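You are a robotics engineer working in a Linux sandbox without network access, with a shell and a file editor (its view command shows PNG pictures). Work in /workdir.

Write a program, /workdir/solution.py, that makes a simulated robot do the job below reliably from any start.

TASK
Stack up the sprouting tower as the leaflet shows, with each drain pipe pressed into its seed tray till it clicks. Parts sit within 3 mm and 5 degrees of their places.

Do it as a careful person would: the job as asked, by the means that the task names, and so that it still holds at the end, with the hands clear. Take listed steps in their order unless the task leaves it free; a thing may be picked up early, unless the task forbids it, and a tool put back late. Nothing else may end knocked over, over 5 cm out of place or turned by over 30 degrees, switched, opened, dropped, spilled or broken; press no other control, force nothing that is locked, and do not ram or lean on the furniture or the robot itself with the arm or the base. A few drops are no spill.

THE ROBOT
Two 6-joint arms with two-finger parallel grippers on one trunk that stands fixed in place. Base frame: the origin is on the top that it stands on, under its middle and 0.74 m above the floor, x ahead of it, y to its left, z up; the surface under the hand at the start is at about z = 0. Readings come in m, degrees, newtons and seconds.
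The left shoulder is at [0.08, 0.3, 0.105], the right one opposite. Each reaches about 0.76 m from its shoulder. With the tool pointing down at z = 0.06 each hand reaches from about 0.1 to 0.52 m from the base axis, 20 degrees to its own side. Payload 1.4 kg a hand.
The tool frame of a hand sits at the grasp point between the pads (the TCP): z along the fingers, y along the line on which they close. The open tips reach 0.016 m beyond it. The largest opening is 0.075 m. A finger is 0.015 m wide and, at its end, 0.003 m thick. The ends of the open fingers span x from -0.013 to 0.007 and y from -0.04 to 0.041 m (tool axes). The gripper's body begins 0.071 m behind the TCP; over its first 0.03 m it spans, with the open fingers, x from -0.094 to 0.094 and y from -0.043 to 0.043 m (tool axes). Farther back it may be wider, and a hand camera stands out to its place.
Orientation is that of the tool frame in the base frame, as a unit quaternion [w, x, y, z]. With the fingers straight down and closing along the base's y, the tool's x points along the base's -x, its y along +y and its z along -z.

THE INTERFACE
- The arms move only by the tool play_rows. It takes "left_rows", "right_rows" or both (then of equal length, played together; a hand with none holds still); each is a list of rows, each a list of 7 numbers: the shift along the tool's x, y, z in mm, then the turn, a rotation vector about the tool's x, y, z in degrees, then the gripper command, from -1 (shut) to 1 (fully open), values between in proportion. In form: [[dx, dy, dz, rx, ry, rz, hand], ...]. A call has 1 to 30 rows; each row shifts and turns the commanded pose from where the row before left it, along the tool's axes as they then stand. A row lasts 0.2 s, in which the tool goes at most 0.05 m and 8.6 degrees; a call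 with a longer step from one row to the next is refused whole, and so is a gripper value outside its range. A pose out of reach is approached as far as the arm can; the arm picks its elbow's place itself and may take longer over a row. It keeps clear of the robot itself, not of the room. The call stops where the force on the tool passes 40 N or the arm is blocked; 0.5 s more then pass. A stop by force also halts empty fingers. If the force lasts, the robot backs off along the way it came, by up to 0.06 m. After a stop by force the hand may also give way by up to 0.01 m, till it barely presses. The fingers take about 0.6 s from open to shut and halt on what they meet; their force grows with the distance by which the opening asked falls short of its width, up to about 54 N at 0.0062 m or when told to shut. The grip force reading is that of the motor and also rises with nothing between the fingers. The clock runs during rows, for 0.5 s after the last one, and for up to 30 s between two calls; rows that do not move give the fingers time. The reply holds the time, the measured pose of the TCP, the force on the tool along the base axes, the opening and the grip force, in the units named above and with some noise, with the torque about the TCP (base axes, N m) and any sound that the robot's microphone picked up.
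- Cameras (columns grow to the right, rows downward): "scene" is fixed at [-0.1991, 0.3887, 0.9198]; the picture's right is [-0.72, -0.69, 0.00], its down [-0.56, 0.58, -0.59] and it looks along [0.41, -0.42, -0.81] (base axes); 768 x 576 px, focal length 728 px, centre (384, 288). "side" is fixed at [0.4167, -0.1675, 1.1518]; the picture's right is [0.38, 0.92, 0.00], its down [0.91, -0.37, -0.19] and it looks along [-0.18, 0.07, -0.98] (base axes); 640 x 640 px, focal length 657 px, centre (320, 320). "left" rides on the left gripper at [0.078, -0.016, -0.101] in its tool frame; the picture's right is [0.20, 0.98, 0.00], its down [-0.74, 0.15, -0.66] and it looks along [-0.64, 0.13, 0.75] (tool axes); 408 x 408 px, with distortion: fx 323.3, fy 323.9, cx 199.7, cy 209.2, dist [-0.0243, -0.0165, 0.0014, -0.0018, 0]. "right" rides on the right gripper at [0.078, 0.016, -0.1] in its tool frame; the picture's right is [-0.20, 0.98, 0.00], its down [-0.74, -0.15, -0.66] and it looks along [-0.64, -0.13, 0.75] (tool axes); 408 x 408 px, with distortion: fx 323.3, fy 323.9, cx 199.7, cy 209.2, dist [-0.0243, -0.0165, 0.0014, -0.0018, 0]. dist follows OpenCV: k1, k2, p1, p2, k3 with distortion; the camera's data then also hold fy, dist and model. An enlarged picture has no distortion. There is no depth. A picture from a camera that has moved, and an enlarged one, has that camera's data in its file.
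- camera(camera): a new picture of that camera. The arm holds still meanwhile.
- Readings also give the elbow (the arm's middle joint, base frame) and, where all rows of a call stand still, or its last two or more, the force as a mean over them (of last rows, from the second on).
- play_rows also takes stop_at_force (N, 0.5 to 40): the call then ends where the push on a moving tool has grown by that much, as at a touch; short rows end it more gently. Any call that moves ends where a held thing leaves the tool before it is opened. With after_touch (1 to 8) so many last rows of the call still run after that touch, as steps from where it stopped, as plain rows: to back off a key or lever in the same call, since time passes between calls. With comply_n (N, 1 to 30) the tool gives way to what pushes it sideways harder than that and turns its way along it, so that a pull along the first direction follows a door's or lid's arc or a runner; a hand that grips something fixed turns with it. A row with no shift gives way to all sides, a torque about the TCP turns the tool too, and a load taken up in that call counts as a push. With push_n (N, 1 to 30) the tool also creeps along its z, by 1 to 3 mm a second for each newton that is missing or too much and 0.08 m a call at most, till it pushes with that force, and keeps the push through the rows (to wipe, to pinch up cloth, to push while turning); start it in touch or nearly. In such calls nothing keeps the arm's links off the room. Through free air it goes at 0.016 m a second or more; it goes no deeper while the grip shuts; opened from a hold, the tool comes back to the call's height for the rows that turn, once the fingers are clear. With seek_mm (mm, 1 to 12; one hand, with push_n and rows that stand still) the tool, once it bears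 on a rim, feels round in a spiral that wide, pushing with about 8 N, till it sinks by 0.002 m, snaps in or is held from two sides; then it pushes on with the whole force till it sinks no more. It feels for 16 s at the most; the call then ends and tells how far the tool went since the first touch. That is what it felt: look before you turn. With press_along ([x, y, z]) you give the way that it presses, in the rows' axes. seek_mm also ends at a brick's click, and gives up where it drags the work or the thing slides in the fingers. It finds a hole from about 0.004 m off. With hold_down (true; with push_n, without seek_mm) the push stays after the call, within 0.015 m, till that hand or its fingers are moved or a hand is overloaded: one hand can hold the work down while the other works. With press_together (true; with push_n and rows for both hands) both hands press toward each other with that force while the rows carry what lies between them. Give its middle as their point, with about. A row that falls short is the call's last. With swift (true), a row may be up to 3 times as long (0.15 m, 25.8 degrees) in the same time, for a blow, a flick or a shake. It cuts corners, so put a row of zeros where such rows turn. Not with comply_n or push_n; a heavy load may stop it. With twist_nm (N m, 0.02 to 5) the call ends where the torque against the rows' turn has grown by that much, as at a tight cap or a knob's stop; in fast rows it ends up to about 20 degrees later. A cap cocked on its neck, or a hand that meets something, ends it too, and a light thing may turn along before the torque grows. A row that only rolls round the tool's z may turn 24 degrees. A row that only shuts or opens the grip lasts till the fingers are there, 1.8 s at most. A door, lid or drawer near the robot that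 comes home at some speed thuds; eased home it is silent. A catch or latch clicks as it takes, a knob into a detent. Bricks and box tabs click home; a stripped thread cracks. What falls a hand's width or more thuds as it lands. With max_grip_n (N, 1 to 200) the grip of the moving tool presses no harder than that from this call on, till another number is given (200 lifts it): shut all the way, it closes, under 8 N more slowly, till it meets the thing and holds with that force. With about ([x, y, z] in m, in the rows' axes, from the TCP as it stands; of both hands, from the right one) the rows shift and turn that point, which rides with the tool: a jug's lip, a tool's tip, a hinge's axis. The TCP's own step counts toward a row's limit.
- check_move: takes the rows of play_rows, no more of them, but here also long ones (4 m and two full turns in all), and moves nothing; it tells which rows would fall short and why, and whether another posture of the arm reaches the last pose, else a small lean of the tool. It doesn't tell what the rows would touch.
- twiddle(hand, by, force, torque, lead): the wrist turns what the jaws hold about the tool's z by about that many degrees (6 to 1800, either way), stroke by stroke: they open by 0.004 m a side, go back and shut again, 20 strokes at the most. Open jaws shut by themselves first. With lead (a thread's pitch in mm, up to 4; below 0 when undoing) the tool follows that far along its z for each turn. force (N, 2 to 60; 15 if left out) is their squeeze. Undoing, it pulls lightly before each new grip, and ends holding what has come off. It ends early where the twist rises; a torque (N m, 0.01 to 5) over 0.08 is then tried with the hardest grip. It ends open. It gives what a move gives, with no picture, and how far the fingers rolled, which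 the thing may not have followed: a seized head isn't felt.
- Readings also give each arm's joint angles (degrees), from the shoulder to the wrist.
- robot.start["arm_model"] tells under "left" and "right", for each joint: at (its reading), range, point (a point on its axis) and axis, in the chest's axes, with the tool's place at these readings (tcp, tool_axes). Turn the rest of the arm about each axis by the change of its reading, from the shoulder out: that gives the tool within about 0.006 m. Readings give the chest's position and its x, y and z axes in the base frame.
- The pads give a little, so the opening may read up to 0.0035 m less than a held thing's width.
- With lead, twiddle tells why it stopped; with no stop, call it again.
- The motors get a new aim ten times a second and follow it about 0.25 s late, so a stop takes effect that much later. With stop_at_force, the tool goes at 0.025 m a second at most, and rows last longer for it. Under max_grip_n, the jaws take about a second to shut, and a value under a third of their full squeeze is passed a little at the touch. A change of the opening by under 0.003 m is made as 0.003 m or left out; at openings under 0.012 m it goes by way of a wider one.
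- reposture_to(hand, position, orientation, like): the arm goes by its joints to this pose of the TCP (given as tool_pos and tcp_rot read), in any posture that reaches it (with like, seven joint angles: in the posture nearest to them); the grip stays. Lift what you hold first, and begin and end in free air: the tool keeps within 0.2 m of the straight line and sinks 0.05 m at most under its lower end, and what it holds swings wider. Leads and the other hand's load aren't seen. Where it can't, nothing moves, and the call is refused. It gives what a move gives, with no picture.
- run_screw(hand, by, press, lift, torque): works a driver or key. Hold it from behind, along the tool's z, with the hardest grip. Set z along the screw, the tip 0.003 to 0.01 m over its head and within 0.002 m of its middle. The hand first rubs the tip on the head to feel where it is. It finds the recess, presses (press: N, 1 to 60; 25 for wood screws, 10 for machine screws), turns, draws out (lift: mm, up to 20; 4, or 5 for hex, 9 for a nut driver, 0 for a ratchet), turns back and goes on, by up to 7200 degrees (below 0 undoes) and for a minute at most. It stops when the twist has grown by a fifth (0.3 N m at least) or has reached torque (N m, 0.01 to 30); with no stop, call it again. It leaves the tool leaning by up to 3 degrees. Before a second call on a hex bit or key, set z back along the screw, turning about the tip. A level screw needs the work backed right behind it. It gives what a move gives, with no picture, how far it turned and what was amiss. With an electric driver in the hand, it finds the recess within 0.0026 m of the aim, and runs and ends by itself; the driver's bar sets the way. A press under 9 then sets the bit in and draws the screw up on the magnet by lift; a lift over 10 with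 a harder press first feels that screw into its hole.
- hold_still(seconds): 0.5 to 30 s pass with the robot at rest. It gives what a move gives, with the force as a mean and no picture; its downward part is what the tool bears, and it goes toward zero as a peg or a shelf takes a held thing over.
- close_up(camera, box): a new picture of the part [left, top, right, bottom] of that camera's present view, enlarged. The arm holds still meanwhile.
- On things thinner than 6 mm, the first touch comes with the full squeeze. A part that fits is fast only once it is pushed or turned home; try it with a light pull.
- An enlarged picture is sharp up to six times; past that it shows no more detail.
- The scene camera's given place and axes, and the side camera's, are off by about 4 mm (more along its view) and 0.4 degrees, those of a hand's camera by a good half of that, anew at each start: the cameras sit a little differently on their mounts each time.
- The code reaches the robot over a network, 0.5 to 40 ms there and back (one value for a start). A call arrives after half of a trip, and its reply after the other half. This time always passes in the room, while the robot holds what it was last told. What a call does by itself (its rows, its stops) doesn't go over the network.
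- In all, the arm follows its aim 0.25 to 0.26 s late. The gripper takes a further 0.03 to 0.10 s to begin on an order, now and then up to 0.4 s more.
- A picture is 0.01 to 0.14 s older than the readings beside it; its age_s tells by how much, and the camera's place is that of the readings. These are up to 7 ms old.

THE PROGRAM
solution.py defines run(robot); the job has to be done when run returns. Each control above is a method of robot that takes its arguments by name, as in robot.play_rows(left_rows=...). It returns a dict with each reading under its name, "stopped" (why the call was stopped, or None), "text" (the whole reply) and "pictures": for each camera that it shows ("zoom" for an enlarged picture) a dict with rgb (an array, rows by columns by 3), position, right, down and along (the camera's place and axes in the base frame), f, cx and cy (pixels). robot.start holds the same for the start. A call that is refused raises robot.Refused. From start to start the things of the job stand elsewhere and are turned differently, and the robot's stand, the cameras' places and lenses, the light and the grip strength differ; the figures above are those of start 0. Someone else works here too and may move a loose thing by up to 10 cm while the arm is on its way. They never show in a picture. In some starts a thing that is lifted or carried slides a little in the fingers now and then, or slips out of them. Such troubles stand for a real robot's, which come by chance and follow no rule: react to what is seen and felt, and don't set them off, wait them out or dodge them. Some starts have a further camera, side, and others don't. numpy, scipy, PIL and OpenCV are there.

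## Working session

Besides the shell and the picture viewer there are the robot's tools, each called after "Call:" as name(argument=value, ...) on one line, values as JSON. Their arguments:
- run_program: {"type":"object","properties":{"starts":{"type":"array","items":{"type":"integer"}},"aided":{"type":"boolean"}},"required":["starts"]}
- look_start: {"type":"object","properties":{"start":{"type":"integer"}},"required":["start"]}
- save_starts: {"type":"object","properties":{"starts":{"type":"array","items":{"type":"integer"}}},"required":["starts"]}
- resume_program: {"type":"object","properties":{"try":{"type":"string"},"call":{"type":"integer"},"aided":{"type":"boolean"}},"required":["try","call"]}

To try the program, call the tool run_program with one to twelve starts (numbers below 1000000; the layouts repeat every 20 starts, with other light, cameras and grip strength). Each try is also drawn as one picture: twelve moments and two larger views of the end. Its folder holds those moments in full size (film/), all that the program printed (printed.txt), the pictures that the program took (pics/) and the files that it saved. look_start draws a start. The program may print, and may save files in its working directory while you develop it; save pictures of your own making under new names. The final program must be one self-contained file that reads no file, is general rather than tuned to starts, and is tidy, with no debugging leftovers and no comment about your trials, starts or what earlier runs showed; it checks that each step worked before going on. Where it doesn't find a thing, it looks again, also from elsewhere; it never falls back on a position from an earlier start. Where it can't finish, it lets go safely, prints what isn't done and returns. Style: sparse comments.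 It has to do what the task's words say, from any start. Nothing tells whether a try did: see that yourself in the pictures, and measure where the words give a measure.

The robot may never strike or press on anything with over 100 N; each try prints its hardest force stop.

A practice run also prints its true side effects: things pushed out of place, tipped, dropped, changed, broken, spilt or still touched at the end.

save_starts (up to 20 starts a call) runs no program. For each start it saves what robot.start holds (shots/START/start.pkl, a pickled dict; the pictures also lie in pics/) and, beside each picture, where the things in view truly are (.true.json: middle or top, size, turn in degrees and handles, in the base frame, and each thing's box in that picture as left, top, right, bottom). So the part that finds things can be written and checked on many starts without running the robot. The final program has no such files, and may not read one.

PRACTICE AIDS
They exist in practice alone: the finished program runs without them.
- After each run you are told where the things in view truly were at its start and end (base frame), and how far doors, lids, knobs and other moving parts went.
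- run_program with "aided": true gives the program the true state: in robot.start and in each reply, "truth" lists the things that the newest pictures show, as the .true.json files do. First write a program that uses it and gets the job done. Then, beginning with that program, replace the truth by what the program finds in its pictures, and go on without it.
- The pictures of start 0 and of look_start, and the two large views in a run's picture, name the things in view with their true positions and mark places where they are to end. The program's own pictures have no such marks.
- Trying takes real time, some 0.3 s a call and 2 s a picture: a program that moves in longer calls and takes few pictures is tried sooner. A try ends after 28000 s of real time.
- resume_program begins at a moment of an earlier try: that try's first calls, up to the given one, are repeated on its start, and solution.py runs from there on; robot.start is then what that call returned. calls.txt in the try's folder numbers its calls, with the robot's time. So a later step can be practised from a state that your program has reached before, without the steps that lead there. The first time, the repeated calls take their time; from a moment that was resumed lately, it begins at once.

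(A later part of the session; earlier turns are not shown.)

```bash
cd /workdir && cat src/e_find.py src/g_room.py && cat dev/run.py
```

```text
# ---------------------------------------------------------------- finding things

AREA = np.array([[0.06, -0.70], [0.64, 0.46]])
BOARD_HALF, BOARD_TOP = 0.135, 0.008
BOARD_FACE = np.array([(a * BOARD_HALF, b * BOARD_HALF, BOARD_TOP) for a, b in ((-1, -1), (1, -1), (1, 1), (-1, 1))])
LEAFLET_FACE = np.array([(0, -0.21, 0), (0.153, -0.21, 0.265), (0.153, 0.21, 0.265), (0, 0.21, 0)])
LYING_TILT = {PIPE: 98.0, BELL: 90.0}


def wood_mask(view):
    r, g, b = np.moveaxis(view.rgb, 2, 0)
    return (r > g) & (g > b) & (b > 0.25 * r) & (b < 0.75 * r) & (g > 0.6 * r) & (g < 0.9 * r)


def colour_mask(view, colour):
    if colour == "dark":
        return colour_match(view.rgb, "white") * (1 - colour_mask(view, "white"))
    mask = colour_match(view.rgb, colour)
    if colour == "white":
        wood, blue = wood_mask(view), view.rgb[..., 2]
        on_table = wood.mean() > 0.03 and colour_match(view.rgb, "green").mean() < 0.6
        level = np.median(blue[wood]) if on_table else np.percentile(blue, 35)
        mask = mask * ramp(blue, 1.35 * level, 1.6 * level)
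    return mask.astype(np.float32)


def open_mask(view, hiders, z=0.02):
    """Where the picture shows the level z with nothing in the way."""
    w, h = (view.size // 6).astype(int)
    uv = (np.dstack(np.meshgrid(np.arange(w), np.arange(h))).reshape(-1, 2) + 0.5) * view.size / [w, h]
    points = view.on_level(uv, z)
    free = view.ray(uv)[:, 2] < -0.15
    for hider in hiders:
        if free.any():
            free[free] = hider.first_hit(view.eye, points[free]) > 1
    return cv2.resize(free.reshape(h, w).astype(np.float32), tuple(view.size.astype(int)))


def silhouette(view, body):
    mask = np.zeros(view.rgb.shape[:2], np.uint8)
    t = np.linspace(0, 2 * np.pi, 24, endpoint=False)
    shape = body.shape
    for pair in np.stack([shape.a, shape.b], 1)[shape.normal[:, 0] > 0.01]:
        uv = view.project(apply(body.T, np.vstack([np.c_[r * np.cos(t), r * np.sin(t), 0 * t + z] for r, z in pair])))
        cv2.fillConvexPoly(mask, cv2.convexHull(np.clip(uv, -5000, 5000).astype(np.int32)), 1)
    return mask


def colour_share(view, body):
    inside = silhouette(view, body)
    return (colour_mask(view, body.shape.colour) * inside).sum() / max(inside.sum(), 1)


def colour_spots(view, shape, free, known, z=None):
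    """Places where the picture has a patch of the shape's colour and size that no known body accounts for."""
    mask = colour_mask(view, shape.colour)
    for body in known:
        mask[cv2.dilate(silhouette(view, body), np.ones((5, 5))) > 0] = 0
    cell, z = max(shape.radius / 8, 0.002), BOARD_TOP + shape.middle[2] if z is None else z
    x, y = np.meshgrid(*(np.arange(a, b, cell) for a, b in AREA.T))
    points = np.dstack([x, y, 0 * x + z])
    uv = view.project(points)
    seen = (view.sample(uv, free) * view.inside(uv) * (view.depth(points) > 0.03)).astype(np.float32)
    blur = 0.4 * cell * view.f / max(view.eye[2], 0.1)
    cover = view.sample(uv, cv2.GaussianBlur(mask, (0, 0), blur)) * seen
    n = int(2.4 * shape.extent / cell) + 1
    r = np.hypot(*np.mgrid[-n:n + 1, -n:n + 1]) * cell

    def share(region):
        kernel = np.float32(region / region.sum())
        weight = cv2.filter2D(seen, -1, kernel, borderType=cv2.BORDER_CONSTANT)
        return cv2.filter2D(cover, -1, kernel, borderType=cv2.BORDER_CONSTANT) / np.maximum(weight, 0.55)

    gap = 1.25 if shape.radius > 0.03 else 1.7
    score = share(r < 0.95 * shape.radius) - 0.8 * share((r > gap * shape.extent) & (r < (gap + 0.35) * shape.extent))
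    size = int(shape.radius / cell) | 1
    peak = (score >= cv2.dilate(score, np.ones((size, size)))) & (score > (0.15 if shape is MESH else 0.3))
    return list(points[peak][np.argsort(-score[peak])][:8])


def nearest_patch(view, body, least=0.1):
    """Where a small body would be if it were the patch of its colour next to where it is expected."""
    scale = view.f / view.depth(body.middle)
    r = body.shape.radius * scale
    mask = colour_mask(view, body.shape.colour)
    score = cv2.GaussianBlur(mask, (0, 0), 0.6 * r) - cv2.GaussianBlur(mask, (0, 0), 2 * r)
    v, u = np.indices(mask.shape)
    at = view.project(body.middle)
    score *= np.exp(-0.5 * (np.hypot(u - at[0], v - at[1]) / (0.018 * scale)) ** 2)
    _, best, _, uv = cv2.minMaxLoc(score)
    if best > least:
        return view.eye + view.ray(uv) * view.depth(body.middle)


def outline_match(view, body, shifts, free):
    """For each shift, how well the body's outline then runs along the border of its colour."""
    P, _, out, _, outer = body.shape.contours(apply(inv(body.T), view.eye), body.extent / 5)
    P, out = apply(body.T, P[outer]) + shifts[:, None], out[outer] @ body.T[:3, :3].T * min(0.005, body.extent / 4)
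    layers = np.dstack([colour_mask(view, body.shape.colour), view.rgb[..., 2]])
    layers = cv2.GaussianBlur(layers, (0, 0), 0.002 * view.f / max(view.depth(body.middle), 0.1))
    inner, beyond = view.project(P - out), view.project(P + out)
    seen = view.sample(inner, free) * view.inside(inner) * view.inside(beyond) * (view.depth(P) > 0.03)
    (own, light), (there, shade) = (np.moveaxis(view.sample(uv, layers), 2, 0) for uv in (inner, beyond))
    if body.shape.colour == "white":
        there = there * ramp(shade / (light + 1), 0.7, 0.95)
    return np.float32(((own - there) * seen).mean(1))


def resting_axes(shape):
    lying = [rot(UP, a) @ rot([0, 1, 0], LYING_TILT[shape]) @ UP for a in range(0, 360, 15)] if shape in LYING_TILT else []
    return [UP, -UP] + lying if shape is not BASIN else [UP]


def identify(view, shape, point, others=(), depth_doubt=0.004):
    """The pose in which a shape that rests near this point fits the picture best."""
    guesses = [body_at(shape, point, axis, shape.middle[2]) for axis in resting_axes(shape)]
    ray = unit(point - view.eye)
    if shape not in LYING_TILT:
        fits = [fit(g, [view], np.diag([0.013, 0.013, depth_doubt]), 6, others) for g in guesses]
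        return max((fit(f, [view], 0.002, 3, others) for f in fits), key=lambda f: f.support * (1 if f.axis[2] > 0 else 0.6))
    mask, free = colour_mask(view, shape.colour), open_mask(view, list(others) + view.hiders, point[2])
    scale = view.f / view.depth(point)
    shrink = min(1.0, 1500 / scale)
    pad = int(0.04 * scale * shrink)
    signed = cv2.copyMakeBorder(cv2.resize((2 * mask - 1) * free, None, fx=shrink, fy=shrink, interpolation=cv2.INTER_AREA),
                                pad, pad, pad, pad, cv2.BORDER_CONSTANT)
    ranked, reach = [], int(0.008 * scale * shrink)
    for guess in guesses:
        outline = cv2.resize(silhouette(view, guess).astype(np.float32), None, fx=shrink, fy=shrink, interpolation=cv2.INTER_AREA)
        x, y, w, h = cv2.boundingRect((outline > 0).astype(np.uint8))
        if w:
            window = signed[y + pad - reach:y + pad + h + reach, x + pad - reach:x + pad + w + reach]
            _, overlap, _, at = cv2.minMaxLoc(cv2.matchTemplate(window, outline[y:y + h, x:x + w], cv2.TM_CCORR))
            moved = view.on_level(view.project(point) + (np.array(at) - reach) / shrink, point[2])
            ranked.append((overlap, guess.moved(pose(np.eye(3), moved - point))))
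    ranked = [guess for _, guess in sorted(ranked, key=lambda r: -r[0])]
    chosen = []
    for guess in ranked:
        if len(chosen) < 5 and all(angle(guess.axis, c.axis) > 25 for c in chosen):
            chosen.append(guess)
    doubt = 0.0015 * np.eye(3) + depth_doubt * np.outer(ray, ray)
    fits = [fit(guess, [view], doubt, 9, others) for guess in chosen] + [fit(g, [view], 0.005, 3, others) for g in guesses[:2]]
    return max(fits, key=lambda f: f.score * min(1, f.seen / 80))


def greenness(view, body):
    """Above zero for the trays' yellowish green, below zero for the lid's."""
    r, g, _ = view.rgb[(silhouette(view, body) > 0) & (colour_match(view.rgb, "green") > 0.9)].T
    return float(np.clip((np.median(r / g) - 0.6) / 0.1, -1, 1)) if len(g) else 0.0


def share_seen(view, body, others=()):
    points = apply(body.T, body.shape.rings(10))
    free = view.inside(view.project(points)) & (view.depth(points) > 0.03)
    for hider in [*view.hiders, *others]:
        if free.any():
            free[free] = hider.first_hit(view.eye, points[free]) > 1
    return free.mean()


def find_plate(view, corners, colour, free, low, high):
    """Where a flat four-cornered face of that colour stands: its pose on the table, and how well it fits."""
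    mask = cv2.GaussianBlur(colour_mask(view, colour), (0, 0), 1.5)
    rest = wood_mask(view).astype(np.float32) if colour == "dark" else 1 - mask
    rim = np.vstack([np.linspace(a, b, 24)[1:-1] for a, b in zip(corners, np.roll(corners, -1, 0))])
    inward = np.repeat([unit(d) for d in np.roll(corners, -2, 0) - np.roll(corners, -1, 0)], 22, 0)
    best = (low + high) / 2
    for span, step, turns, band in (((high - low) / 2, 0.008, (-10, -5, 0, 5, 10), 0.009), ((0.009, 0.009), 0.0015, range(-4, 5), 0.004)):
        x, y = np.meshgrid(*(c + np.arange(-s, s + 1e-6, step) for c, s in zip(best, span)))
        places, options = np.c_[x.ravel(), y.ravel(), 0 * x.ravel()], []
        for yaw in np.add(turns, best[2] if len(best) > 2 else 0):
            inner, outer = (view.project(places[:, None] + (rim + s * band * inward) @ rot(UP, yaw).T) for s in (1, -1))
            score = view.sample(inner, mask) * view.sample(outer, rest) * view.sample(inner, free) * view.inside(inner) * view.inside(outer)
            k = score.mean(1).argmax()
            options.append((score[k].mean(), *places[k, :2], yaw))
        quality, *best = max(options)
    return pose(rot(UP, best[2]), [best[0], best[1], 0]), quality


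def table_end(view, free):
    """How far to the right the picture shows the table's wood."""
    y, x = np.meshgrid(np.arange(-0.45, -0.95, -0.005), np.arange(0.0, 0.62, 0.01), indexing="ij")
    uv = view.project(np.dstack([x, y, 0 * x]))
    seen, rgb = (view.sample(uv, free) > 0.9) & view.inside(uv), view.sample(uv) + 1
    warmth = 1 - rgb[..., 2] / rgb[..., 0]
    usual = np.median((1 - view.rgb[..., 2] / (view.rgb[..., 0] + 1))[wood_mask(view)])
    wood = (seen & (warmth > max(0.8 * usual, 0.33))).sum(1)
    return y[(wood > 4) & (wood > 0.4 * seen.sum(1)), 0].min(initial=0)


def fingertip(view):
    """The end of the finger that rises from the foot of an enlarged picture, if it stands out clearly."""
    red = cv2.GaussianBlur(view.rgb[..., 0], (0, 0), 1.2)
    h, w = red.shape
    behind = np.percentile(red[:h // 3, w // 4:-w // 4], 3)
    labels = cv2.connectedComponents((red < 0.72 * behind).astype(np.uint8))[1]
    finger = labels == 1 + np.bincount(labels[-h // 8:, w // 4:-w // 4].ravel(), minlength=2)[1:].argmax()
    rows, mm = np.flatnonzero(finger.any(1)), view.f / 138
    if not len(rows) or not h / 4 < rows[0] < 0.7 * h:
        return None
    band = finger[rows[0] + int(mm):rows[0] + int(2 * mm)]
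    if 3.7 < band.sum(1).mean() / mm < 4.8:
        return np.array([np.nonzero(band)[1].mean() + 0.5, rows[0]])


# ---------------------------------------------------------------- the map of the room

COUNT = {BASIN: 1, TRAY: 3, PIPE: 3, MESH: 3, BELL: 3, LID: 1}
TABLE = box((-1, 2), (-2, 2), (-0.2, 0))
CLUTTER = box((0.1, 0.7), (-0.8, 0.8), (0, 0.06))
MAST = [bar([0, 0, 0], [0, 0, 0.06], 0.048), bar([-0.01, 0, 0.1], [-0.15, 0, 0.8], 0.033)]
BOARD = box((-BOARD_HALF, BOARD_HALF), (-BOARD_HALF, BOARD_HALF), (0, BOARD_TOP))
SOCKET = Shape("socket", "dark", [(5.4, 0), (9.4, 0), (9.4, 9, 0.5), (6.4, 9, 0.4), (5.4, 8, 0.5)])
SOCKET_PLACES = [(-0.045, y, BOARD_TOP) for y in (-0.028, -0.072, -0.116)]
STAND = Convex(np.vstack([LEAFLET_FACE, LEAFLET_FACE[[0, 3]] + [0.2, 0, 0]]))
BEHIND_STAND = box((0.22, 0.5), (-1.2, 1.2), (0, 1))
TABLE_END = -0.63  # the table reaches at least this far to the right, and a wall may stand where it ends
BESIDE_BOARD = box((-0.5, 0.5), (0.33, 0.9), (0, 0.1))


def carrying(a, b):
    """The least motion that takes the body a to where b is."""
    R = turn_onto(a.axis, b.axis)
    return pose(R, b.origin - R @ a.origin)


class Room:
    """Where things are, as the first camera that saw them has it."""

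    def __init__(self):
        self.loose, self.tower, self.sockets = [], [], []
        self.plates, self.table_end = {}, TABLE_END
        self.supports, self.fixtures, self.screens = [TABLE], [], []

    def find_furniture(self, view, offset):
        free = open_mask(view, view.hiders)
        for name, face, colour, low, high in (("leaflet", LEAFLET_FACE, "white", (0.35, -0.35), (0.68, 0.1)),
                                              ("tray board", BOARD_FACE, "dark", (0.2, -0.08), (0.5, 0.3)),
                                              ("mesh board", BOARD_FACE, "dark", (0.2, -0.58), (0.5, -0.2))):
            if self.plates.get(name, (None, 0))[1] < 0.3:
                T, quality = find_plate(view, face, colour, free, np.array(low), np.array(high))
                if quality > self.plates.get(name, (None, 0.2 if colour == "white" else 0.1))[1]:
                    self.plates[name] = (shifted(T, -offset * [1, 1, 0]), quality)
        places = {name: T for name, (T, _) in self.plates.items()}
        self.supports = [TABLE] + [BOARD.moved(T) for name, T in places.items() if name != "leaflet"]
        self.table_end = min(self.table_end, table_end(view, free))
        self.fixtures, self.screens = MAST + [box((-1, 1), (-2, self.table_end), (0, 1))], list(MAST)
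        if "leaflet" in places:
            self.screens.append(STAND.moved(places["leaflet"], 0.006))
            self.fixtures += [STAND.moved(places["leaflet"], 0.003), BEHIND_STAND.moved(places["leaflet"])]
        if "tray board" in places:
            self.sockets = [body_at(SOCKET, apply(places["tray board"], p)) for p in SOCKET_PLACES]
            self.fixtures.append(BESIDE_BOARD.moved(places["tray board"]))

    def parts(self, shape):
        return [b for b in self.loose if b.shape is shape]

    def missing(self):
        return [shape for shape, n in COUNT.items() if sum(b.shape is shape for b in self.loose + self.tower) < n]

    def base(self):
        if not self.tower:
            raise Setback("the basin is nowhere to be seen")
        return [b for b in self.tower if b.shape in (BASIN, TRAY)][-1]

    def astray(self):
        """The loose parts that lie in the tower or on it."""
        return [b for b in self.loose if self.tower and np.linalg.norm((b.origin - self.tower[0].origin)[:2]) < BASIN.radius]

    def tiers(self, base):
        """The trays and the basin from the top down, given where the topmost of them is seen."""
        return [b.moved(carrying(self.base(), base)) for b in self.tower[::-1] if b.shape in (BASIN, TRAY)]

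    def contents(self, base):
        """What lies in the topmost tray, given where that is seen."""
        return [b.moved(carrying(self.base(), base)) for b in self.tower[self.tower.index(self.base()) + 1:]]

    def outline(self, base):
        """The tower's trays as one solid, and its basin, given where the topmost of them is seen."""
        *trays, basin = self.tiers(base)
        return [Body(STACKS[len(trays) - 1], base.T), basin] if trays else [basin]

    def grounded(self, body, eye):
        """The body, slid along the line of sight till it rests on the table or a board."""
        ray = (body.middle - eye) / (eye[2] - body.middle[2])
        rings, supports = apply(body.T, body.shape.rings()), Obstacles([TABLE] if body.shape is BASIN else self.supports)
        for drop in np.arange(-0.02, 0.02, 0.0005):
            if supports.clearance(np.c_[rings + ray * drop, np.zeros(len(rings))], 0.001) < 0.0003:
                return body.moved(translation(ray * drop))
        return body

    def recognise(self, eye, view, group, spot, others):
        """Take a closer look at a patch of colour; gives the part that it is, if any."""
        close = eye.look(hull(body_at(group[0], spot, UP, group[0].middle[2]), 0.014), view.hiders)
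        options = []
        for shape in group:
            point = close.on_level(close.project(spot), 0.005 + eye.offset[2] + shape.middle[2])
            body = identify(close, shape, point, others, 0.006)
            if body.score > 0.5 and body.seen > 60:
                colour = {TRAY: 0.25, LID: -0.25}.get(shape, 0) * greenness(close, body)
                options.append((body.score + colour, body))
        if options:
            rank, body = max(options, key=lambda o: o[0])
            if rank > 0.55 and share_seen(close, body) > 0.4:
                return body

    def view(self, eye, hiders):
        return eye.look(None, hiders + [s.moved(translation(eye.offset)) for s in self.screens])

    def in_view(self, eye, view, parts, share):
        """Those of the parts that this view shows: each with its body there and what stands round it."""
        placed = {b: b.moved(translation(eye.offset)) for b in self.loose + self.tower}
        for part in parts:
            others = [body for b, body in placed.items() if b is not part and not b.shape.small]
            if share_seen(view, placed[part], others) > share:
                yield part, placed[part], others

    def rough_offset(self, eye, view, near):
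        """The shift of the map that best lays the things round a point on their colours."""
        shifts = np.dstack([*np.meshgrid(*[np.linspace(-0.05, 0.05, 41)] * 2), np.zeros((41, 41))]).reshape(-1, 3)
        score = -67 * ((shifts - eye.offset)[:, :2] ** 2).sum(1) - 44 * (shifts ** 2).sum(1)
        free = open_mask(view, view.hiders)
        for body in self.loose + (self.outline(self.base()) if self.tower else []):
            if view.depth(body.middle) > 0.05 and view.inside(view.project(body.middle), -100):
                match = cv2.dilate(np.maximum(outline_match(view, body, shifts, free), 0).reshape(41, 41), np.ones((3, 3)))
                score += cv2.GaussianBlur(match, (0, 0), 1.5).ravel() / (1 + (np.linalg.norm(body.middle - near) / 0.1) ** 2)
        return shifts[score.argmax()]

    def register(self, eye, view, near=None):
        """Learn a camera's offset from the parts that it sees; with `near`, from those round that point."""
        offsets = []
        if near is not None:
            eye.offset = self.rough_offset(eye, view, near)
        parts = [b for b in self.loose + self.tower[:len(self.tower) == 1] if near is not None or not b.shape.small]
        parts.sort(key=lambda b: 0 if near is None else np.linalg.norm(b.middle - near))
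        for part, body, others in self.in_view(eye, view, parts, 0.55):
            if part.shape.small:
                middle = nearest_patch(view, body, 0.25)
            else:
                seen = fit(body, [view], np.diag([0.012, 0.012, 0.004]), 4, others)
                middle = seen.middle if seen.score > 0.5 else None
            if middle is not None:
                offsets.append((middle - part.middle) * [1, 1, 0])
            if len(offsets) == 5:
                break
        if offsets:
            offsets = np.array(offsets)
            votes = np.exp(-0.5 * (cdist(offsets, offsets) / 0.008) ** 2)
            best = np.argmax(votes.sum(1) - 20 * np.linalg.norm(offsets - eye.offset, axis=1))
            eye.offset = np.clip(votes[best] @ offsets / votes[best].sum(), -0.045, 0.045)

    def forget_moved(self, eye, view):
        parts = [b for b in self.loose if not (b.shape.small and b in self.astray())] + self.tower[:len(self.tower) == 1]
        for part, body, others in list(self.in_view(eye, view, parts, 0.65)):
            if part.shape.small:
                there = colour_share(view, body) > 0.35
            else:
                seen = fit(body, [view], 0.004, 3, others)
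                there = seen.score > 0.4 and np.linalg.norm(seen.middle - body.middle) < 0.012
            if not there:
                (self.loose if part in self.loose else self.tower).remove(part)

    def search(self, eye, view, wanted, slack=0.0):
        """Add the wanted kinds of part that this view shows and the map lacks. The view may be off by `slack`."""
        shift = translation(eye.offset)
        for group in ((TRAY, LID), (MESH, BASIN), (BELL,), (PIPE,)):
            if not set(group) & set(wanted) & set(self.missing()):
                continue
            known = [b.moved(shift) for b in self.loose + self.tower]
            free = open_mask(view, view.hiders, -0.004 if group[0].colour == "white" else 0.02)
            for spot in colour_spots(view, group[0], free, known):
                guess = body_at(group[0], spot, UP, group[0].middle[2])
                if set(group) & set(self.missing()) and not any(b.shape in group and self.overlap(guess, b, slack) for b in known):
                    body = self.recognise(eye, view, group, spot, [b for b in known if not b.shape.small])
                    if body is not None and body.shape in self.missing() and not any(self.overlap(body, b, slack) for b in known):
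                        known.append(body)
                        self.enter(self.grounded(body.moved(inv(shift)), view.eye - eye.offset))

    def enter(self, body):
        if body.shape is BASIN:
            self.tower = [body_at(BASIN, body.origin * [1, 1, 0])]
        else:
            self.loose.append(body)

    @staticmethod
    def overlap(a, b, slack=0.0):
        near = 0.011 + slack * (a.shape is b.shape) if a.shape.small or b.shape.small else 0.06
        return np.linalg.norm(a.middle - b.middle) < near
exec(open('/workdir/dev/load.py').read())
import json,re,sys
from PIL import Image
SHAPES={s.name:s for s in (BASIN,TRAY,PIPE,MESH,BELL,LID,SOCKET,HUB,*STACKS)}
class FakeRobot:
    Refused=RuntimeError
class U(pickle.Unpickler):
    def persistent_load(s,p):
        return FakeRobot() if p[0]=='robot' else SHAPES[p[1]] if p[0]=='shape' else globals()[p[1]] if p[0]=='class' else HOLDS[SHAPES[p[1]]][p[2]]
class Run:
    def __init__(s,name):
        s.dir=glob.glob(f'/workdir/runs/{name}')[0]
        calls=[int(l.split()[0]) for l in open(s.dir+'/calls.txt') if 'close_up' in l]
        files=sorted(glob.glob(s.dir+'/pics/*_zoom.png'),key=lambda f:int(os.path.basename(f).split('_')[0]))
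        s.file=dict(zip(calls[len(calls)-len(files):],files))
        s.log=pickle.load(open(s.dir+'/log.pkl','rb'))
        if os.path.exists(s.dir+'/fits.pkl'): s.views,s.fits=U(open(s.dir+'/fits.pkl','rb')).load()
    def state(s,n): return U(open(f'{s.dir}/state/{n}.pkl','rb')).load()
    def pic(s,n):
        p=json.load(open(s.file[n][:-3]+'json'));p['rgb']=np.array(Image.open(s.file[n]).convert('RGB'));return p
    def reply(s,n): return [e for e in s.log if e['n']<=n][-1]['r']
    def view(s,n):
        T,hiders=s.views[n];return View(s.pic(n),T,hiders)
    def hand_view(s,n,arm,blind=None):
        p=s.pic(n);arm.read(s.reply(n));arm.T=camera_pose(p)@inv(arm.given_mount)
        return View(p,arm.T@arm.mount,hand_solids(arm.T,arm.opening,arm.blind if blind is None else blind))
def wire(view,solids,im,scale=2,col=(0,255,255)):
    for c in solids:
        uv=view.project(c.points[view.depth(c.points)>0.02])*scale
        if len(uv)>2: cv2.polylines(im,[cv2.convexHull(np.clip(uv,-9000,9000).astype(np.int32))],True,col,1,cv2.LINE_AA)
    return im
def bright(view,g=0.6):
    return cv2.resize((255*(view.rgb[:,:,::-1]/255)**g).astype(np.uint8),None,fx=2,fy=2,interpolation=cv2.INTER_CUBIC)
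def joints(R,side,a,b):
    for e in R.log:
        if a<=e['n']<=b and (side+'_rows' in e['args'] or e['args'].get('hand')==side):
            r=e['r']; rows=np.array(e['args'].get(side+'_rows',[[0]*7]))
            print(e['n'],len(rows),np.round(rows[:,:6].sum(0),1),np.round(np.array(r[side+'_tool_pos'])*1e3,1),np.round(np.array(r[side+'_joint angles'])[[0,1,3,4,5,6]],1),r[side+'_ft_force'],r[side+'_grip_width'])
```

```bash
cd /workdir && sed -n 1,470p src/h_job.py
```

```text
# ---------------------------------------------------------------- the job

STEPS = [TRAY, PIPE, MESH, BELL] * 3 + [LID]
FOOT, FLOOR, BOSS, PLUG = 0.008, 0.012, 0.0165, 0.007
BASIN_FLOOR, MESH_FLOOR = 0.0065, 0.005
WATCHING_ROOM = 0.31
OVER_THE_FINGERS = np.array([-0.48, 0, 0.88])  # where a hand's camera sees best
RIM_GLARE = 0.0007
HALF_HIDDEN = 0.48  # a fair score for a part that is on its way into its seat
DETOUR = 20.0  # the cost of putting a part down on its way
LEFT_HANDICAP = {TRAY: DETOUR, LID: DETOUR}  # at the tower the left arm is stretched far, and the right one watches badly
STIFFNESS = np.array([80.0, 80.0, 80.0, 10.0, 10.0, 10.0])


def seat_of(shape, base):
    """The height of a part's seat over the origin of the basin or tray that takes it, how far above the seat it
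    first meets an edge, and how far above the seat the fingers let it go."""
    if shape in (TRAY, LID):
        return base.shape.high - FOOT, FOOT, 0.0015
    return {PIPE: (BOSS - PLUG, PLUG, 0.0015), MESH: (FLOOR, TRAY.high - FLOOR, 0.003), BELL: (FLOOR, 0.021, 0.0095)}[shape]


def seated(shape, base):
    return body_at(shape, base.at(seat_of(shape, base)[0]), base.axis)


def offset_in(base, body):
    """A body's distance from another's axis, its height along it, and the angle between their axes."""
    p = apply(inv(base.T), body.origin)
    return math.hypot(p[0], p[1]), p[2], angle(base.axis, body.axis)


def glare(base, eye):
    """How much farther off a tray in the tower is than its glossy rim makes it look."""
    ray = base.middle - eye
    return unit(ray - base.axis * (ray @ base.axis)) * RIM_GLARE * (base.shape is TRAY)


def squared(held, hold):
    """A part's pose in the tool's frame, once the flat of the fingers has set it straight."""
    middle = [held.middle[0], hold.body.middle[1], held.middle[2]]
    axis = held.axis * ([0, 1, 0] if abs(hold.body.axis[1]) > 0.9 else [1, 0, 1])
    return body_at(held.shape, middle, axis, held.shape.middle[2])


def rest_posture(side, outward, radius, height, lean):
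    yaw = outward if side == "left" else -outward
    return inverse(side, pose(tool_axes(yaw, lean), arm_base(side) + heading(yaw) * radius + UP * height))[0]


class Job:
    def __init__(self, robot):
        self.room, self.link = Room(), Link(robot)
        self.left, self.right = self.arms = [Arm(self.link, "left"), Arm(self.link, "right")]
        self.cameras = [Camera(self.link, name) for name in ("scene", "side") if name in robot.start["pictures"]]
        self.rests = {arm: [rest_posture(arm.side, 35, 0.17, 0.19, 12)] for arm in self.arms}
        self.tried, self.unaccounted, self.rng = [], False, np.random.default_rng(0)
        self.between_arms, self.watched_along, self.looked_along = np.eye(4), np.zeros(3), np.zeros(3)

    def other(self, arm):
        return self.left if arm is self.right else self.right

    @staticmethod
    def solids(arm, margin=0.0):
        return arm_solids(arm.side, arm.q, arm.opening, margin) + ([arm.held.moved(arm.T)] if arm.held else [])

    def surroundings(self, arm, leave_out=()):
        """The things that an arm must keep clear of, and the faces that they stand on."""
        room, shift = self.room, translation(arm.offset)
        things = [s.moved(shift) for s in room.fixtures + room.sockets + room.loose + room.tower if s not in leave_out]
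        return things, [s.moved(shift) for s in room.supports]

    def obstacles(self, arm):
        """All that is in an arm's way. Loose things may have been moved, so it keeps above their height everywhere."""
        things, supports = self.surroundings(arm)
        return Obstacles(things + supports + self.solids(self.other(arm), 0.005) + [CLUTTER])

    def try_travel(self, arm, goal):
        corners = find_path(arm.side, arm.q, goal, arm.opening, arm.held, self.obstacles(arm), self.rng)
        if corners is not None:
            arm.sweep(corners)
        return corners is not None

    def travel(self, arm, goal):
        if not self.try_travel(arm, goal):
            raise Setback(f"no free path for the {arm.side} arm")

    def visit(self, arm, goal):
        """Take an empty hand to a posture that it can do without, if there is ample room."""
        return self.obstacles(arm).clearance(arm_points(arm.side, goal, OPEN), 0.03) >= 0.03 and self.try_travel(arm, goal)

    def hover(self, arm, T, way, least, most):
        """Travel to a pose from which the tool can go straight in to T; an empty hand keeps that place well in view."""
        obstacles, things, options = self.obstacles(arm), Obstacles(self.surroundings(arm)[0]), []
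        backward = -T[:3, 2] / max(-T[:3, 2] @ way, 0.7) - way
        for lift, share in itertools.product(np.linspace(least, most, 5), (0,) if arm.held else (0, 0.5, 1)):
            above = within_reach(arm.side, shifted(T, (way + backward * share) * lift))
            if above is not None:
                q = inverse(arm.side, above)[0]
                room = obstacles.clearance(arm_points(arm.side, q, arm.opening, arm.held), 1.5 * TRAVEL_ROOM)
                cost = 0.15 * lift - room - min(room, 0.015)
                if not arm.held:
                    cost += 0.3 * max(np.linalg.norm(apply(inv(above), T[:3, 3])[:2] - [0.005, 0]) - 0.015, 0)
                    cost += 0.03 * things.hide(apply(above, arm.mount[:3, 3]), apply(T, [0, 0, 0.012]))
                options.append((cost, q))
        if not options:
            raise Setback("the way in is out of reach")
        self.travel(arm, min(options, key=lambda o: o[0])[1])

    def withdraw(self, arm, shift):
        arm.exit = None
        path = [within_reach(arm.side, T, 1.0) for T in line(arm.T, shifted(arm.T, shift), 0.008)]
        path = [inverse(arm.side, T)[0] for T in path if T is not None]
        if path:
            arm.follow(path)

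    def try_park(self, arm):
        return any(np.abs(arm.q - q).max() < 5 or self.try_travel(arm, q) for q in self.rests[arm])

    def park(self, arm):
        if not (self.try_park(arm) or self.try_park(self.other(arm)) and self.try_park(arm)):
            raise Setback(f"the {arm.side} arm can't get out of the way")

    # ---- looking

    def calibrate(self, arm):
        """Find where the hand's camera truly sits, from where it sees the fingertips."""
        rays = {}
        for outward in (12, 55, 75, 0, -68, -80, 35, 100):
            if not self.visit(arm, rest_posture(arm.side, outward, 0.19, 0.17, 5)):
                continue
            for s in {1, -1} - set(rays):
                tip = np.array([0.007, s * (arm.opening / 2 + 0.0016), 0.0155])
                view = arm.look(apply(arm.T, [tip]))
                uv = fingertip(view)
                if uv is not None:
                    ray = unit(view.ray(uv)) @ arm.T[:3, :3]
                    rays[s] = (np.eye(3) - np.outer(ray, ray), tip)
            if len(rays) == 2:
                eye = np.linalg.solve(sum(P for P, _ in rays.values()), sum(P @ tip for P, tip in rays.values()))
                if max(np.linalg.norm(P @ (eye - tip)) for P, tip in rays.values()) < 0.0004:
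                    arm.mount, arm.blind = pose(arm.mount[:3, :3], eye), 0.0004
                    return
                rays = {}

    def arms_in(self, camera):
        shift = translation(camera.offset - (self.left.offset + self.right.offset) / 2)
        return [s.moved(shift) for arm in self.arms for s in self.solids(arm)]

    def glance(self):
        """Bring the map up to date with the fixed cameras."""
        wanted = [BASIN] if any(arm.held for arm in self.arms) else COUNT
        for camera in self.cameras:
            view = self.room.view(camera, self.arms_in(camera))
            if camera is not self.cameras[0]:
                self.room.register(camera, view)
            self.room.forget_moved(camera, view)
            self.room.search(camera, view, wanted)

    def survey(self, wanted, enough, rounds=3):
        """Look for the wanted kinds of part from one place after another, till there is enough."""
        self.glance()
        if enough():
            return
        for arm in self.arms:
            self.park(arm)
        self.glance()
        looks = [(self.left, -35), (self.right, -40), (self.right, 15), (self.left, -65), (self.left, -8), (self.right, 50),
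                 (self.right, -12), (self.right, -70)]
        for radius, lean in ((0.17, 3), (0.33, 10), (0.1, -10))[:rounds]:
            for arm, outward in looks:
                if not enough() and not arm.held:
                    self.park(self.other(arm))
                    arm.set_opening(OPEN)
                    if self.visit(arm, rest_posture(arm.side, outward, radius, 0.17 if lean > 0 else 0.13, lean)):
                        view = self.room.view(arm, self.solids(self.other(arm)))
                        self.room.register(arm, view)
                        self.room.search(arm, view, wanted, 0.022)

    def vantage(self, point):
        """Take a hand to where its camera looks down on a point, from a new side and with nothing in the way; gives that arm."""
        options = []
        for arm in self.arms:
            self.park(arm)
            target, things = point + arm.offset, Obstacles(self.surroundings(arm)[0])
            for azimuth, tilt, distance, yaw in self.rng.uniform([0, 12, 0.17, 0], [360, 55, 0.33, 360], (2500, 4)):
                sight = rot(heading(azimuth - 90), tilt) @ -UP
                eye, R = target - sight * distance, tool_axes(yaw, 0)
                R = turn_onto(R @ OVER_THE_FINGERS, sight) @ R
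                q, margin = inverse(arm.side, pose(R, eye - R @ arm.mount[:3, 3]))
                if margin > 4:
                    cost = (tilt / 15 - 1) ** 2 + (distance / 0.07 - 3.7) ** 2 + (q[4] / 50) ** 2 + (q[5] / 90) ** 2
                    options.append((cost + 8 * things.hide(eye, target) + 20 * sight @ self.looked_along, arm, q, sight))
        for _, arm, q, sight in sorted(options, key=lambda o: o[0])[:60]:
            arm.set_opening(OPEN)
            if self.visit(arm, q):
                self.looked_along = 0.6 * self.looked_along + sight * [1, 1, 0]
                return arm
        raise Setback("no place from which to look")

    def examine(self, part):
        """Make a part out afresh, from near by."""
        arm = self.vantage(part.middle)
        view = self.room.view(arm, self.solids(self.other(arm)))
        self.room.register(arm, view, part.middle)
        self.room.loose.remove(part)
        self.room.search(arm, view, [part.shape], 0.022)

    def search_tower(self, due):
        """Look for missing parts in the tower and on it; True if the part that is due has fallen into its seat."""
        room, known = self.room, list(self.room.tower)
        self.glance()
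        room.tower = room.tower or known  # a fallen tray may hide the basin
        self.unaccounted = bool(room.missing() or room.astray())
        if not room.missing():
            return False
        arm = self.vantage(self.base().at(0.7 * self.base().shape.high))
        base = self.base().moved(translation(arm.offset if arm.tower_offset is None else arm.tower_offset))
        view = arm.look(hull(base, 0.035))
        outline = room.outline(base)
        base = base.moved(slide(view, outline))
        seen = refind(base, view, self.tower_at, outline[0].shape)
        base = seen if seen.score > 0.45 else base
        may_sit = due in (MESH, BELL) or due is PIPE and self.link.clicked
        if may_sit and due in room.missing() and colour_share(view, seated(due, base)) > 0.3:
            with contextlib.suppress(Setback):
                self.inspect(arm, due, base, [])
                return True
        for shape in room.missing():
            found = self.find_in(arm, shape, base) if shape.small else self.find_on(arm, view, shape, base)
            if found:
                room.loose.append(found.moved(carrying(base, self.base())))
        return False

    def spots_over(self, view, shape, base, level):
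        """Patches of a part's colour at some height in the tower's top tier."""
        alike = [b for b in self.room.contents(base) if b.shape.colour == shape.colour]
        free = open_mask(view, view.hiders + [base] * (shape not in (TRAY, LID)), level[2])
        return [p for p in colour_spots(view, shape, free, alike, level[2]) if np.linalg.norm(p - level) < TRAY.radius]

    def find_in(self, arm, shape, base):
        """A small part that has fallen into the tower's top tier."""
        view, contents = arm.look(hull(base, -0.003)), self.room.contents(base)
        floor = base.at(FLOOR + MESH_FLOOR * (len(contents) > 1) if base.shape is TRAY else BASIN_FLOOR)
        for spot in self.spots_over(view, shape, base, floor + base.axis * shape.middle[2])[:3]:
            seen = self.sight(arm, body_at(shape, spot, base.axis, shape.middle[2]), [base] + contents)
            if seen and not any(b.shape is shape and Room.overlap(b, seen) for b in contents):
                ray, gap = view.eye - seen.middle, ((apply(seen.T, shape.rings()) - floor) @ base.axis).min()
                return seen.moved(translation(-ray * gap / (ray @ base.axis)))

    def find_on(self, arm, view, shape, base):
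        """A large part that lies near its seat."""
        hiders = [] if shape in (TRAY, LID) else [base] + self.room.contents(base)
        for spot in self.spots_over(view, shape, base, seated(shape, base).middle):
            close = arm.look(hull(body_at(shape, spot, UP, shape.middle[2]), 0.014))
            found = identify(close, shape, spot, hiders, 0.008)
            if found.score > 0.55 and found.seen > 60 and colour_share(close, found) > (0.3 if hiders else 0.8):
                return found

    def prepare(self):
        scene = self.cameras[0]
        self.room.find_furniture(scene.look(None, self.arms_in(scene)), scene.offset)
        area = np.array([(x, y, 0.02) for x in np.linspace(0.18, 0.52, 8) for y in np.linspace(-0.55, 0.33, 20)])
        for arm in self.arms:
            arm.sync()
            self.calibrate(arm)
            things, options = Obstacles(self.surroundings(arm)[0]), []
            for outward, (radius, lean, cost) in itertools.product((70, 90), ((0.22, 20, 0), (0.17, 12, 3), (0.38, 25, 6))):
                q = rest_posture(arm.side, outward, radius, 0.19, lean)
                hidden = np.min([s.first_hit(scene.T[:3, 3], area) for s in arm_solids(arm.side, q, OPEN)], 0) < 1
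                options.append((cost + outward / 20 + hidden.sum() - 3000 * things.clearance(arm_points(arm.side, q, OPEN), 0.05), q))
            self.rests[arm][:-1] = [q for _, q in sorted(options, key=lambda o: o[0])[:2]]
            self.park(arm)
        for camera in self.cameras:
            self.room.find_furniture(camera.look(None, self.arms_in(camera)), camera.offset)
        self.survey(COUNT, lambda: all(shape.small for shape in self.room.missing()), 1)
        return True

    # ---- choosing

    def base(self):
        return self.room.base()

    def tower_at(self, base):
        """The top of the tower but for its topmost basin or tray, given where that one is seen."""
        return self.room.contents(base) + self.room.tiers(base)[1:2]

    def placing(self, arm, held, opening, least=3.0):
        """The cost and the tool pose of putting a held part on its seat."""
        base = self.base().moved(translation(arm.offset))
        height, entry, release = seat_of(held.shape, base)
        if held.shape in (TRAY, LID) and np.linalg.norm((base.origin - arm_base(self.other(arm).side))[:2]) < WATCHING_ROOM:
            return np.inf, None
        things, supports = self.surroundings(arm, [b for b in self.room.tower if b.shape not in (BASIN, TRAY)])
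        seat = body_at(held.shape, base.at(height + release - 0.001), base.axis)
        lifts = (entry - release + 0.006, entry + 0.025)
        cost, T = best_pose(arm.side, held, seat, base.axis, lifts, opening, Obstacles(things), Obstacles(supports), least=least)
        if T is not None and held.shape is PIPE:
            lever = jacobian(arm.side, inverse(arm.side, T)[0], seat.origin)[2, 3:5] * 180 / math.pi
            cost += (np.linalg.norm(lever) / 0.025) ** 2
        return cost, T

    def picking(self, arm, part, hold, extra=(), least=3.0):
        """The cost and the tool pose of taking a part; there may be extra things in the way."""
        body = part.moved(translation(arm.offset))
        things, supports = self.surroundings(arm, [part])
        things += [b.moved(translation(arm.offset)) for b in extra]
        lifts = (0.012 if part.middle[2] > 0.05 else min(0.02, 1.3 * part.extent), 0.035, 0.05)
        return best_pose(arm.side, hold.body, body, way_out(body), lifts, hold.opening, Obstacles(things), Obstacles(supports),
                         least=least, eye=arm.mount[:3, 3] if part.shape.small else None, berth=0.022)

    def ways(self, shape):
        """For each arm and hold, what it costs to get a part that is taken so on to its seat."""
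        direct = {(arm, hold): self.placing(arm, hold.body, hold.opening)[0] + LEFT_HANDICAP.get(shape, 3) * (arm is self.left)
                  for arm in self.arms for hold in HOLDS[shape] if hold.use == "place"}
        costs = {}
        for arm in self.arms:
            passed_on = 3 + min(cost + h.cost for (a, h), cost in direct.items() if a is not arm)
            for hold in HOLDS[shape]:
                onward = passed_on if hold.use == "pass" else direct.get((arm, hold), DETOUR)
                costs[arm, hold] = hold.cost + min(onward, DETOUR)
        return costs

    def easiest(self, part, costs, limit=np.inf, extra=()):
        """The cost, arm and hold of the best way to take a part; no arm if there is none under the limit."""
        best = (limit, None, None)
        for (arm, hold), cost in sorted(costs.items(), key=lambda c: c[1]):
            cost += sum(1 + 1 * (a is arm) + 2 * (a is arm and h is hold) for p, a, h in self.tried if Room.overlap(p, part))
            if cost < best[0]:
                best = min(best, (cost + self.picking(arm, part, hold, extra)[0], arm, hold), key=lambda b: b[0])
        return best

    def hemmed_in(self, part):
        """Would a small part be hard to get at once the tower has grown?"""
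        near = part.shape.small and offset_in(self.base(), part)[0] < 0.2 and sum(Room.overlap(t[0], part) for t in self.tried) < 3
        return near and self.easiest(part, self.ways(part.shape), DETOUR, [seated(TRAY, self.base())])[1] is None

    def in_the_way(self, shape):
        """A part that must be moved away before this step, and the arm and hold for that."""
        astray = self.room.astray()
        for part in self.room.loose:
            if part.shape is not shape and (part in astray if astray else shape is TRAY and self.hemmed_in(part)):
                _, arm, hold = self.easiest(part, {(arm, hold): hold.cost for arm in self.arms for hold in HOLDS[part.shape]})
                if arm is not None:
                    return part, arm, hold

    def choose(self, shape):
        """The part, arm and hold for this step. Parts that would be harder to get later go first."""
        costs, options = self.ways(shape), []
        parts = [b for b in self.room.astray() if b.shape is shape] or self.room.parts(shape)
        for part in parts:
            cost, arm, hold = self.easiest(part, costs)
            if shape is TRAY:
                cost -= 15 * np.linalg.norm(part.origin - arm_base("right"))
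            else:
                cost += 40 * min(offset_in(self.base(), part)[0], 0.2)
            options.append((cost, part, arm, hold))
        cost, *choice = min(options, key=lambda o: o[0], default=(np.inf,))
        if cost == np.inf:
            for part in parts or [b for b in self.room.loose if (b.shape.colour, b.shape.small) == (shape.colour, shape.small)]:
                self.examine(part)
            raise Setback(f"no way to get at a {shape.name}")
        return choice

    # ---- taking

    def sight(self, arm, expected, others, hiders=()):
        """A first look at a part that should be near where it is expected."""
        shape = expected.shape
        if not shape.small:
            view = arm.look(hull(expected, 0.025), hiders)
            seen = refind(expected, view, others)
            if seen.score < 0.55:
                view = arm.look(hull(expected, 0.05), hiders)
                seen = max(seen, refind(expected.moved(slide(view, [expected])), view, others), key=lambda b: b.score)
            return seen if seen.score > 0.45 and seen.support > 15 else None
        view = arm.look(hull(expected, 0.03), hiders)
        large = [b for b in others if not b.shape.small]
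        spots = colour_spots(view, shape, open_mask(view, view.hiders + large, expected.middle[2]), [], expected.middle[2])
        spots.sort(key=lambda p: np.linalg.norm(p - expected.middle))
        for spot, reach in [(p, 0.014) for p in spots[:1]] + [(expected.middle, 1)] + [(p, 0.03) for p in spots[:2]]:
            if np.linalg.norm(spot - expected.middle) < reach:
                close = arm.look(hull(body_at(shape, spot, UP, shape.middle[2]), 0.011), hiders)
                guesses = [fit(expected.moved(translation(spot - expected.middle)), [close], 0.005, 6, around) for around in (large, others)]
                guesses.append(identify(close, shape, spot, large, 0.006))
                seen = likeliest(max((track(b, [close], 0.001, 2, around) for b in guesses), key=lambda b: b.score) for around in (large, others))
                if seen.score > (0.53 if shape is BELL else 0.58) and seen.seen > 80:
                    return seen

    def close_in(self, arm, seen, T, hold, way, others, hiders=()):
        """Go in to the tool pose T at a part, correcting by sight on the way, and shut the fingers."""
        small = seen.shape.small
        size = {PIPE: 0.0007, BELL: 0.001}.get(seen.shape, 0.0015)
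        outside, tip = 0.02 if small else 0.024, np.array([0, 0, 0.012])
        for lift in (outside + 0.012, outside, 0, 0, 0):
            goal = shifted(T, way * lift)
            goal = within_reach(arm.side, goal, 1.0) if lift > outside else goal
            if goal is None:
                continue
            arm.exit = way * (0.07 - lift)
            tolerance = leeway(size, way * size * (2.5 if lift else 0.8), T[:3, 1] * (0.0007 if lift else 0.002))
            if np.linalg.norm(goal[:3, 3] - arm.T[:3, 3]) > 0.004:
                arm.glide(goal, 0.008 if lift else 0.004, lift > 0)
            if lift <= outside:
                arm.settle(goal, tip, tolerance, 1.8)
            now = track(seen, [arm.look(hull(seen, 0.006), hiders)], 0.003 if lift else 0.0015, 3 if lift else 2, others)
            if not lift and now.seen < 40:
                now = seen
            if now.score < 0.4 or np.linalg.norm(now.middle - seen.middle) > (0.012 if lift else 0.005 if small else 0.008):
                raise Setback(f"the {seen.shape.name} is not where it was")
            T, seen = carrying(seen, now) @ T, now
            miss = np.linalg.norm(gauge(tolerance) @ arm.error(T, tip)[:3])
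            if not lift and miss < 1.6:
                break
        else:
            if miss > 3:
                raise Setback(f"the fingers did not get round the {seen.shape.name}")
        before = arm.T
        arm.set_opening(0)
        least = 0.005 if hold.use == "shift" else max(hold.width - 0.0042, 0.001)
        if not least < arm.opening < hold.width + (0.003 if small else 0.004):
            arm.set_opening(hold.opening)
            raise Setback(f"the fingers missed the {seen.shape.name}")
        arm.hold, arm.held, arm.goes = hold, squared(seen.moved(inv(before)), hold), 0

    def check_load(self, arm, view=None, others=(), good=0.6):
        """See how the held part lies in the fingers now; it can only have slid or swung between them."""
        body, R = arm.held.moved(arm.T), arm.T[:3, :3]
        view = view or arm.look(hull(body, 0.012))

        def within(start, shift, tilt):
            return track(start, [view], R * [shift, 0.0006, shift], R * [1.0, tilt, 1.0], others)

        seen = within(body, 0.001, 2)
        if seen.score < good:
            wider = max((within(within(body, s, t), 0.001, 2) for s, t in ((0.003, 7), (0.006, 16))), key=lambda b: b.score)
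            seen = wider if wider.score > seen.score + 0.05 else seen
        if seen.score < 0.4:
            raise Setback(f"the {body.shape.name} can't be seen in the fingers")
        arm.held = seen.moved(inv(arm.T))
        return seen

    def anchor(self, arm, seen):
        """Map the things close to a small part by the same camera, for the room between them counts."""
        room = self.room
        sockets = sorted((b for b in room.sockets if not Room.overlap(b, seen.moved(translation(-arm.offset)))),
                         key=lambda b: np.linalg.norm(b.middle + arm.offset - seen.middle))
        for thing in room.tower[:1] + sockets[:1] + room.loose:
            body = thing.moved(translation(arm.offset))
            if body.distance(seen.middle[None])[0] > 0.028:
                continue
            others = [b.moved(translation(arm.offset)) for b in room.tower + room.loose if b is not thing] + [seen]
            view, spread = arm.look(hull(body, 0.012)), (-0.007, 0, 0.007) if thing.shape is SOCKET else (0,)
            now = likeliest(track(body.moved(translation([x, y, 0])), [view], leeway(0.0008, np.eye(3)[:, :2] * 0.003), 1.5, others)
                            for x in spread for y in spread)
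            now = track(now, [view], 0.001, 1, others)
            shift = (now.middle - body.middle) * [1, 1, 0]
            if now.score < (0.42 if thing.shape is SOCKET else 0.5) or now.support < 15:
                continue
            if thing.shape is BASIN:
                arm.offset = arm.offset + shift
            elif thing.shape is SOCKET:
                room.sockets = [b.moved(translation(shift)) for b in room.sockets]
            else:
                room.loose[room.loose.index(thing)] = thing.moved(translation(shift))

    def fetch(self, part, arm, hold):
        shape, room = part.shape, self.room
```

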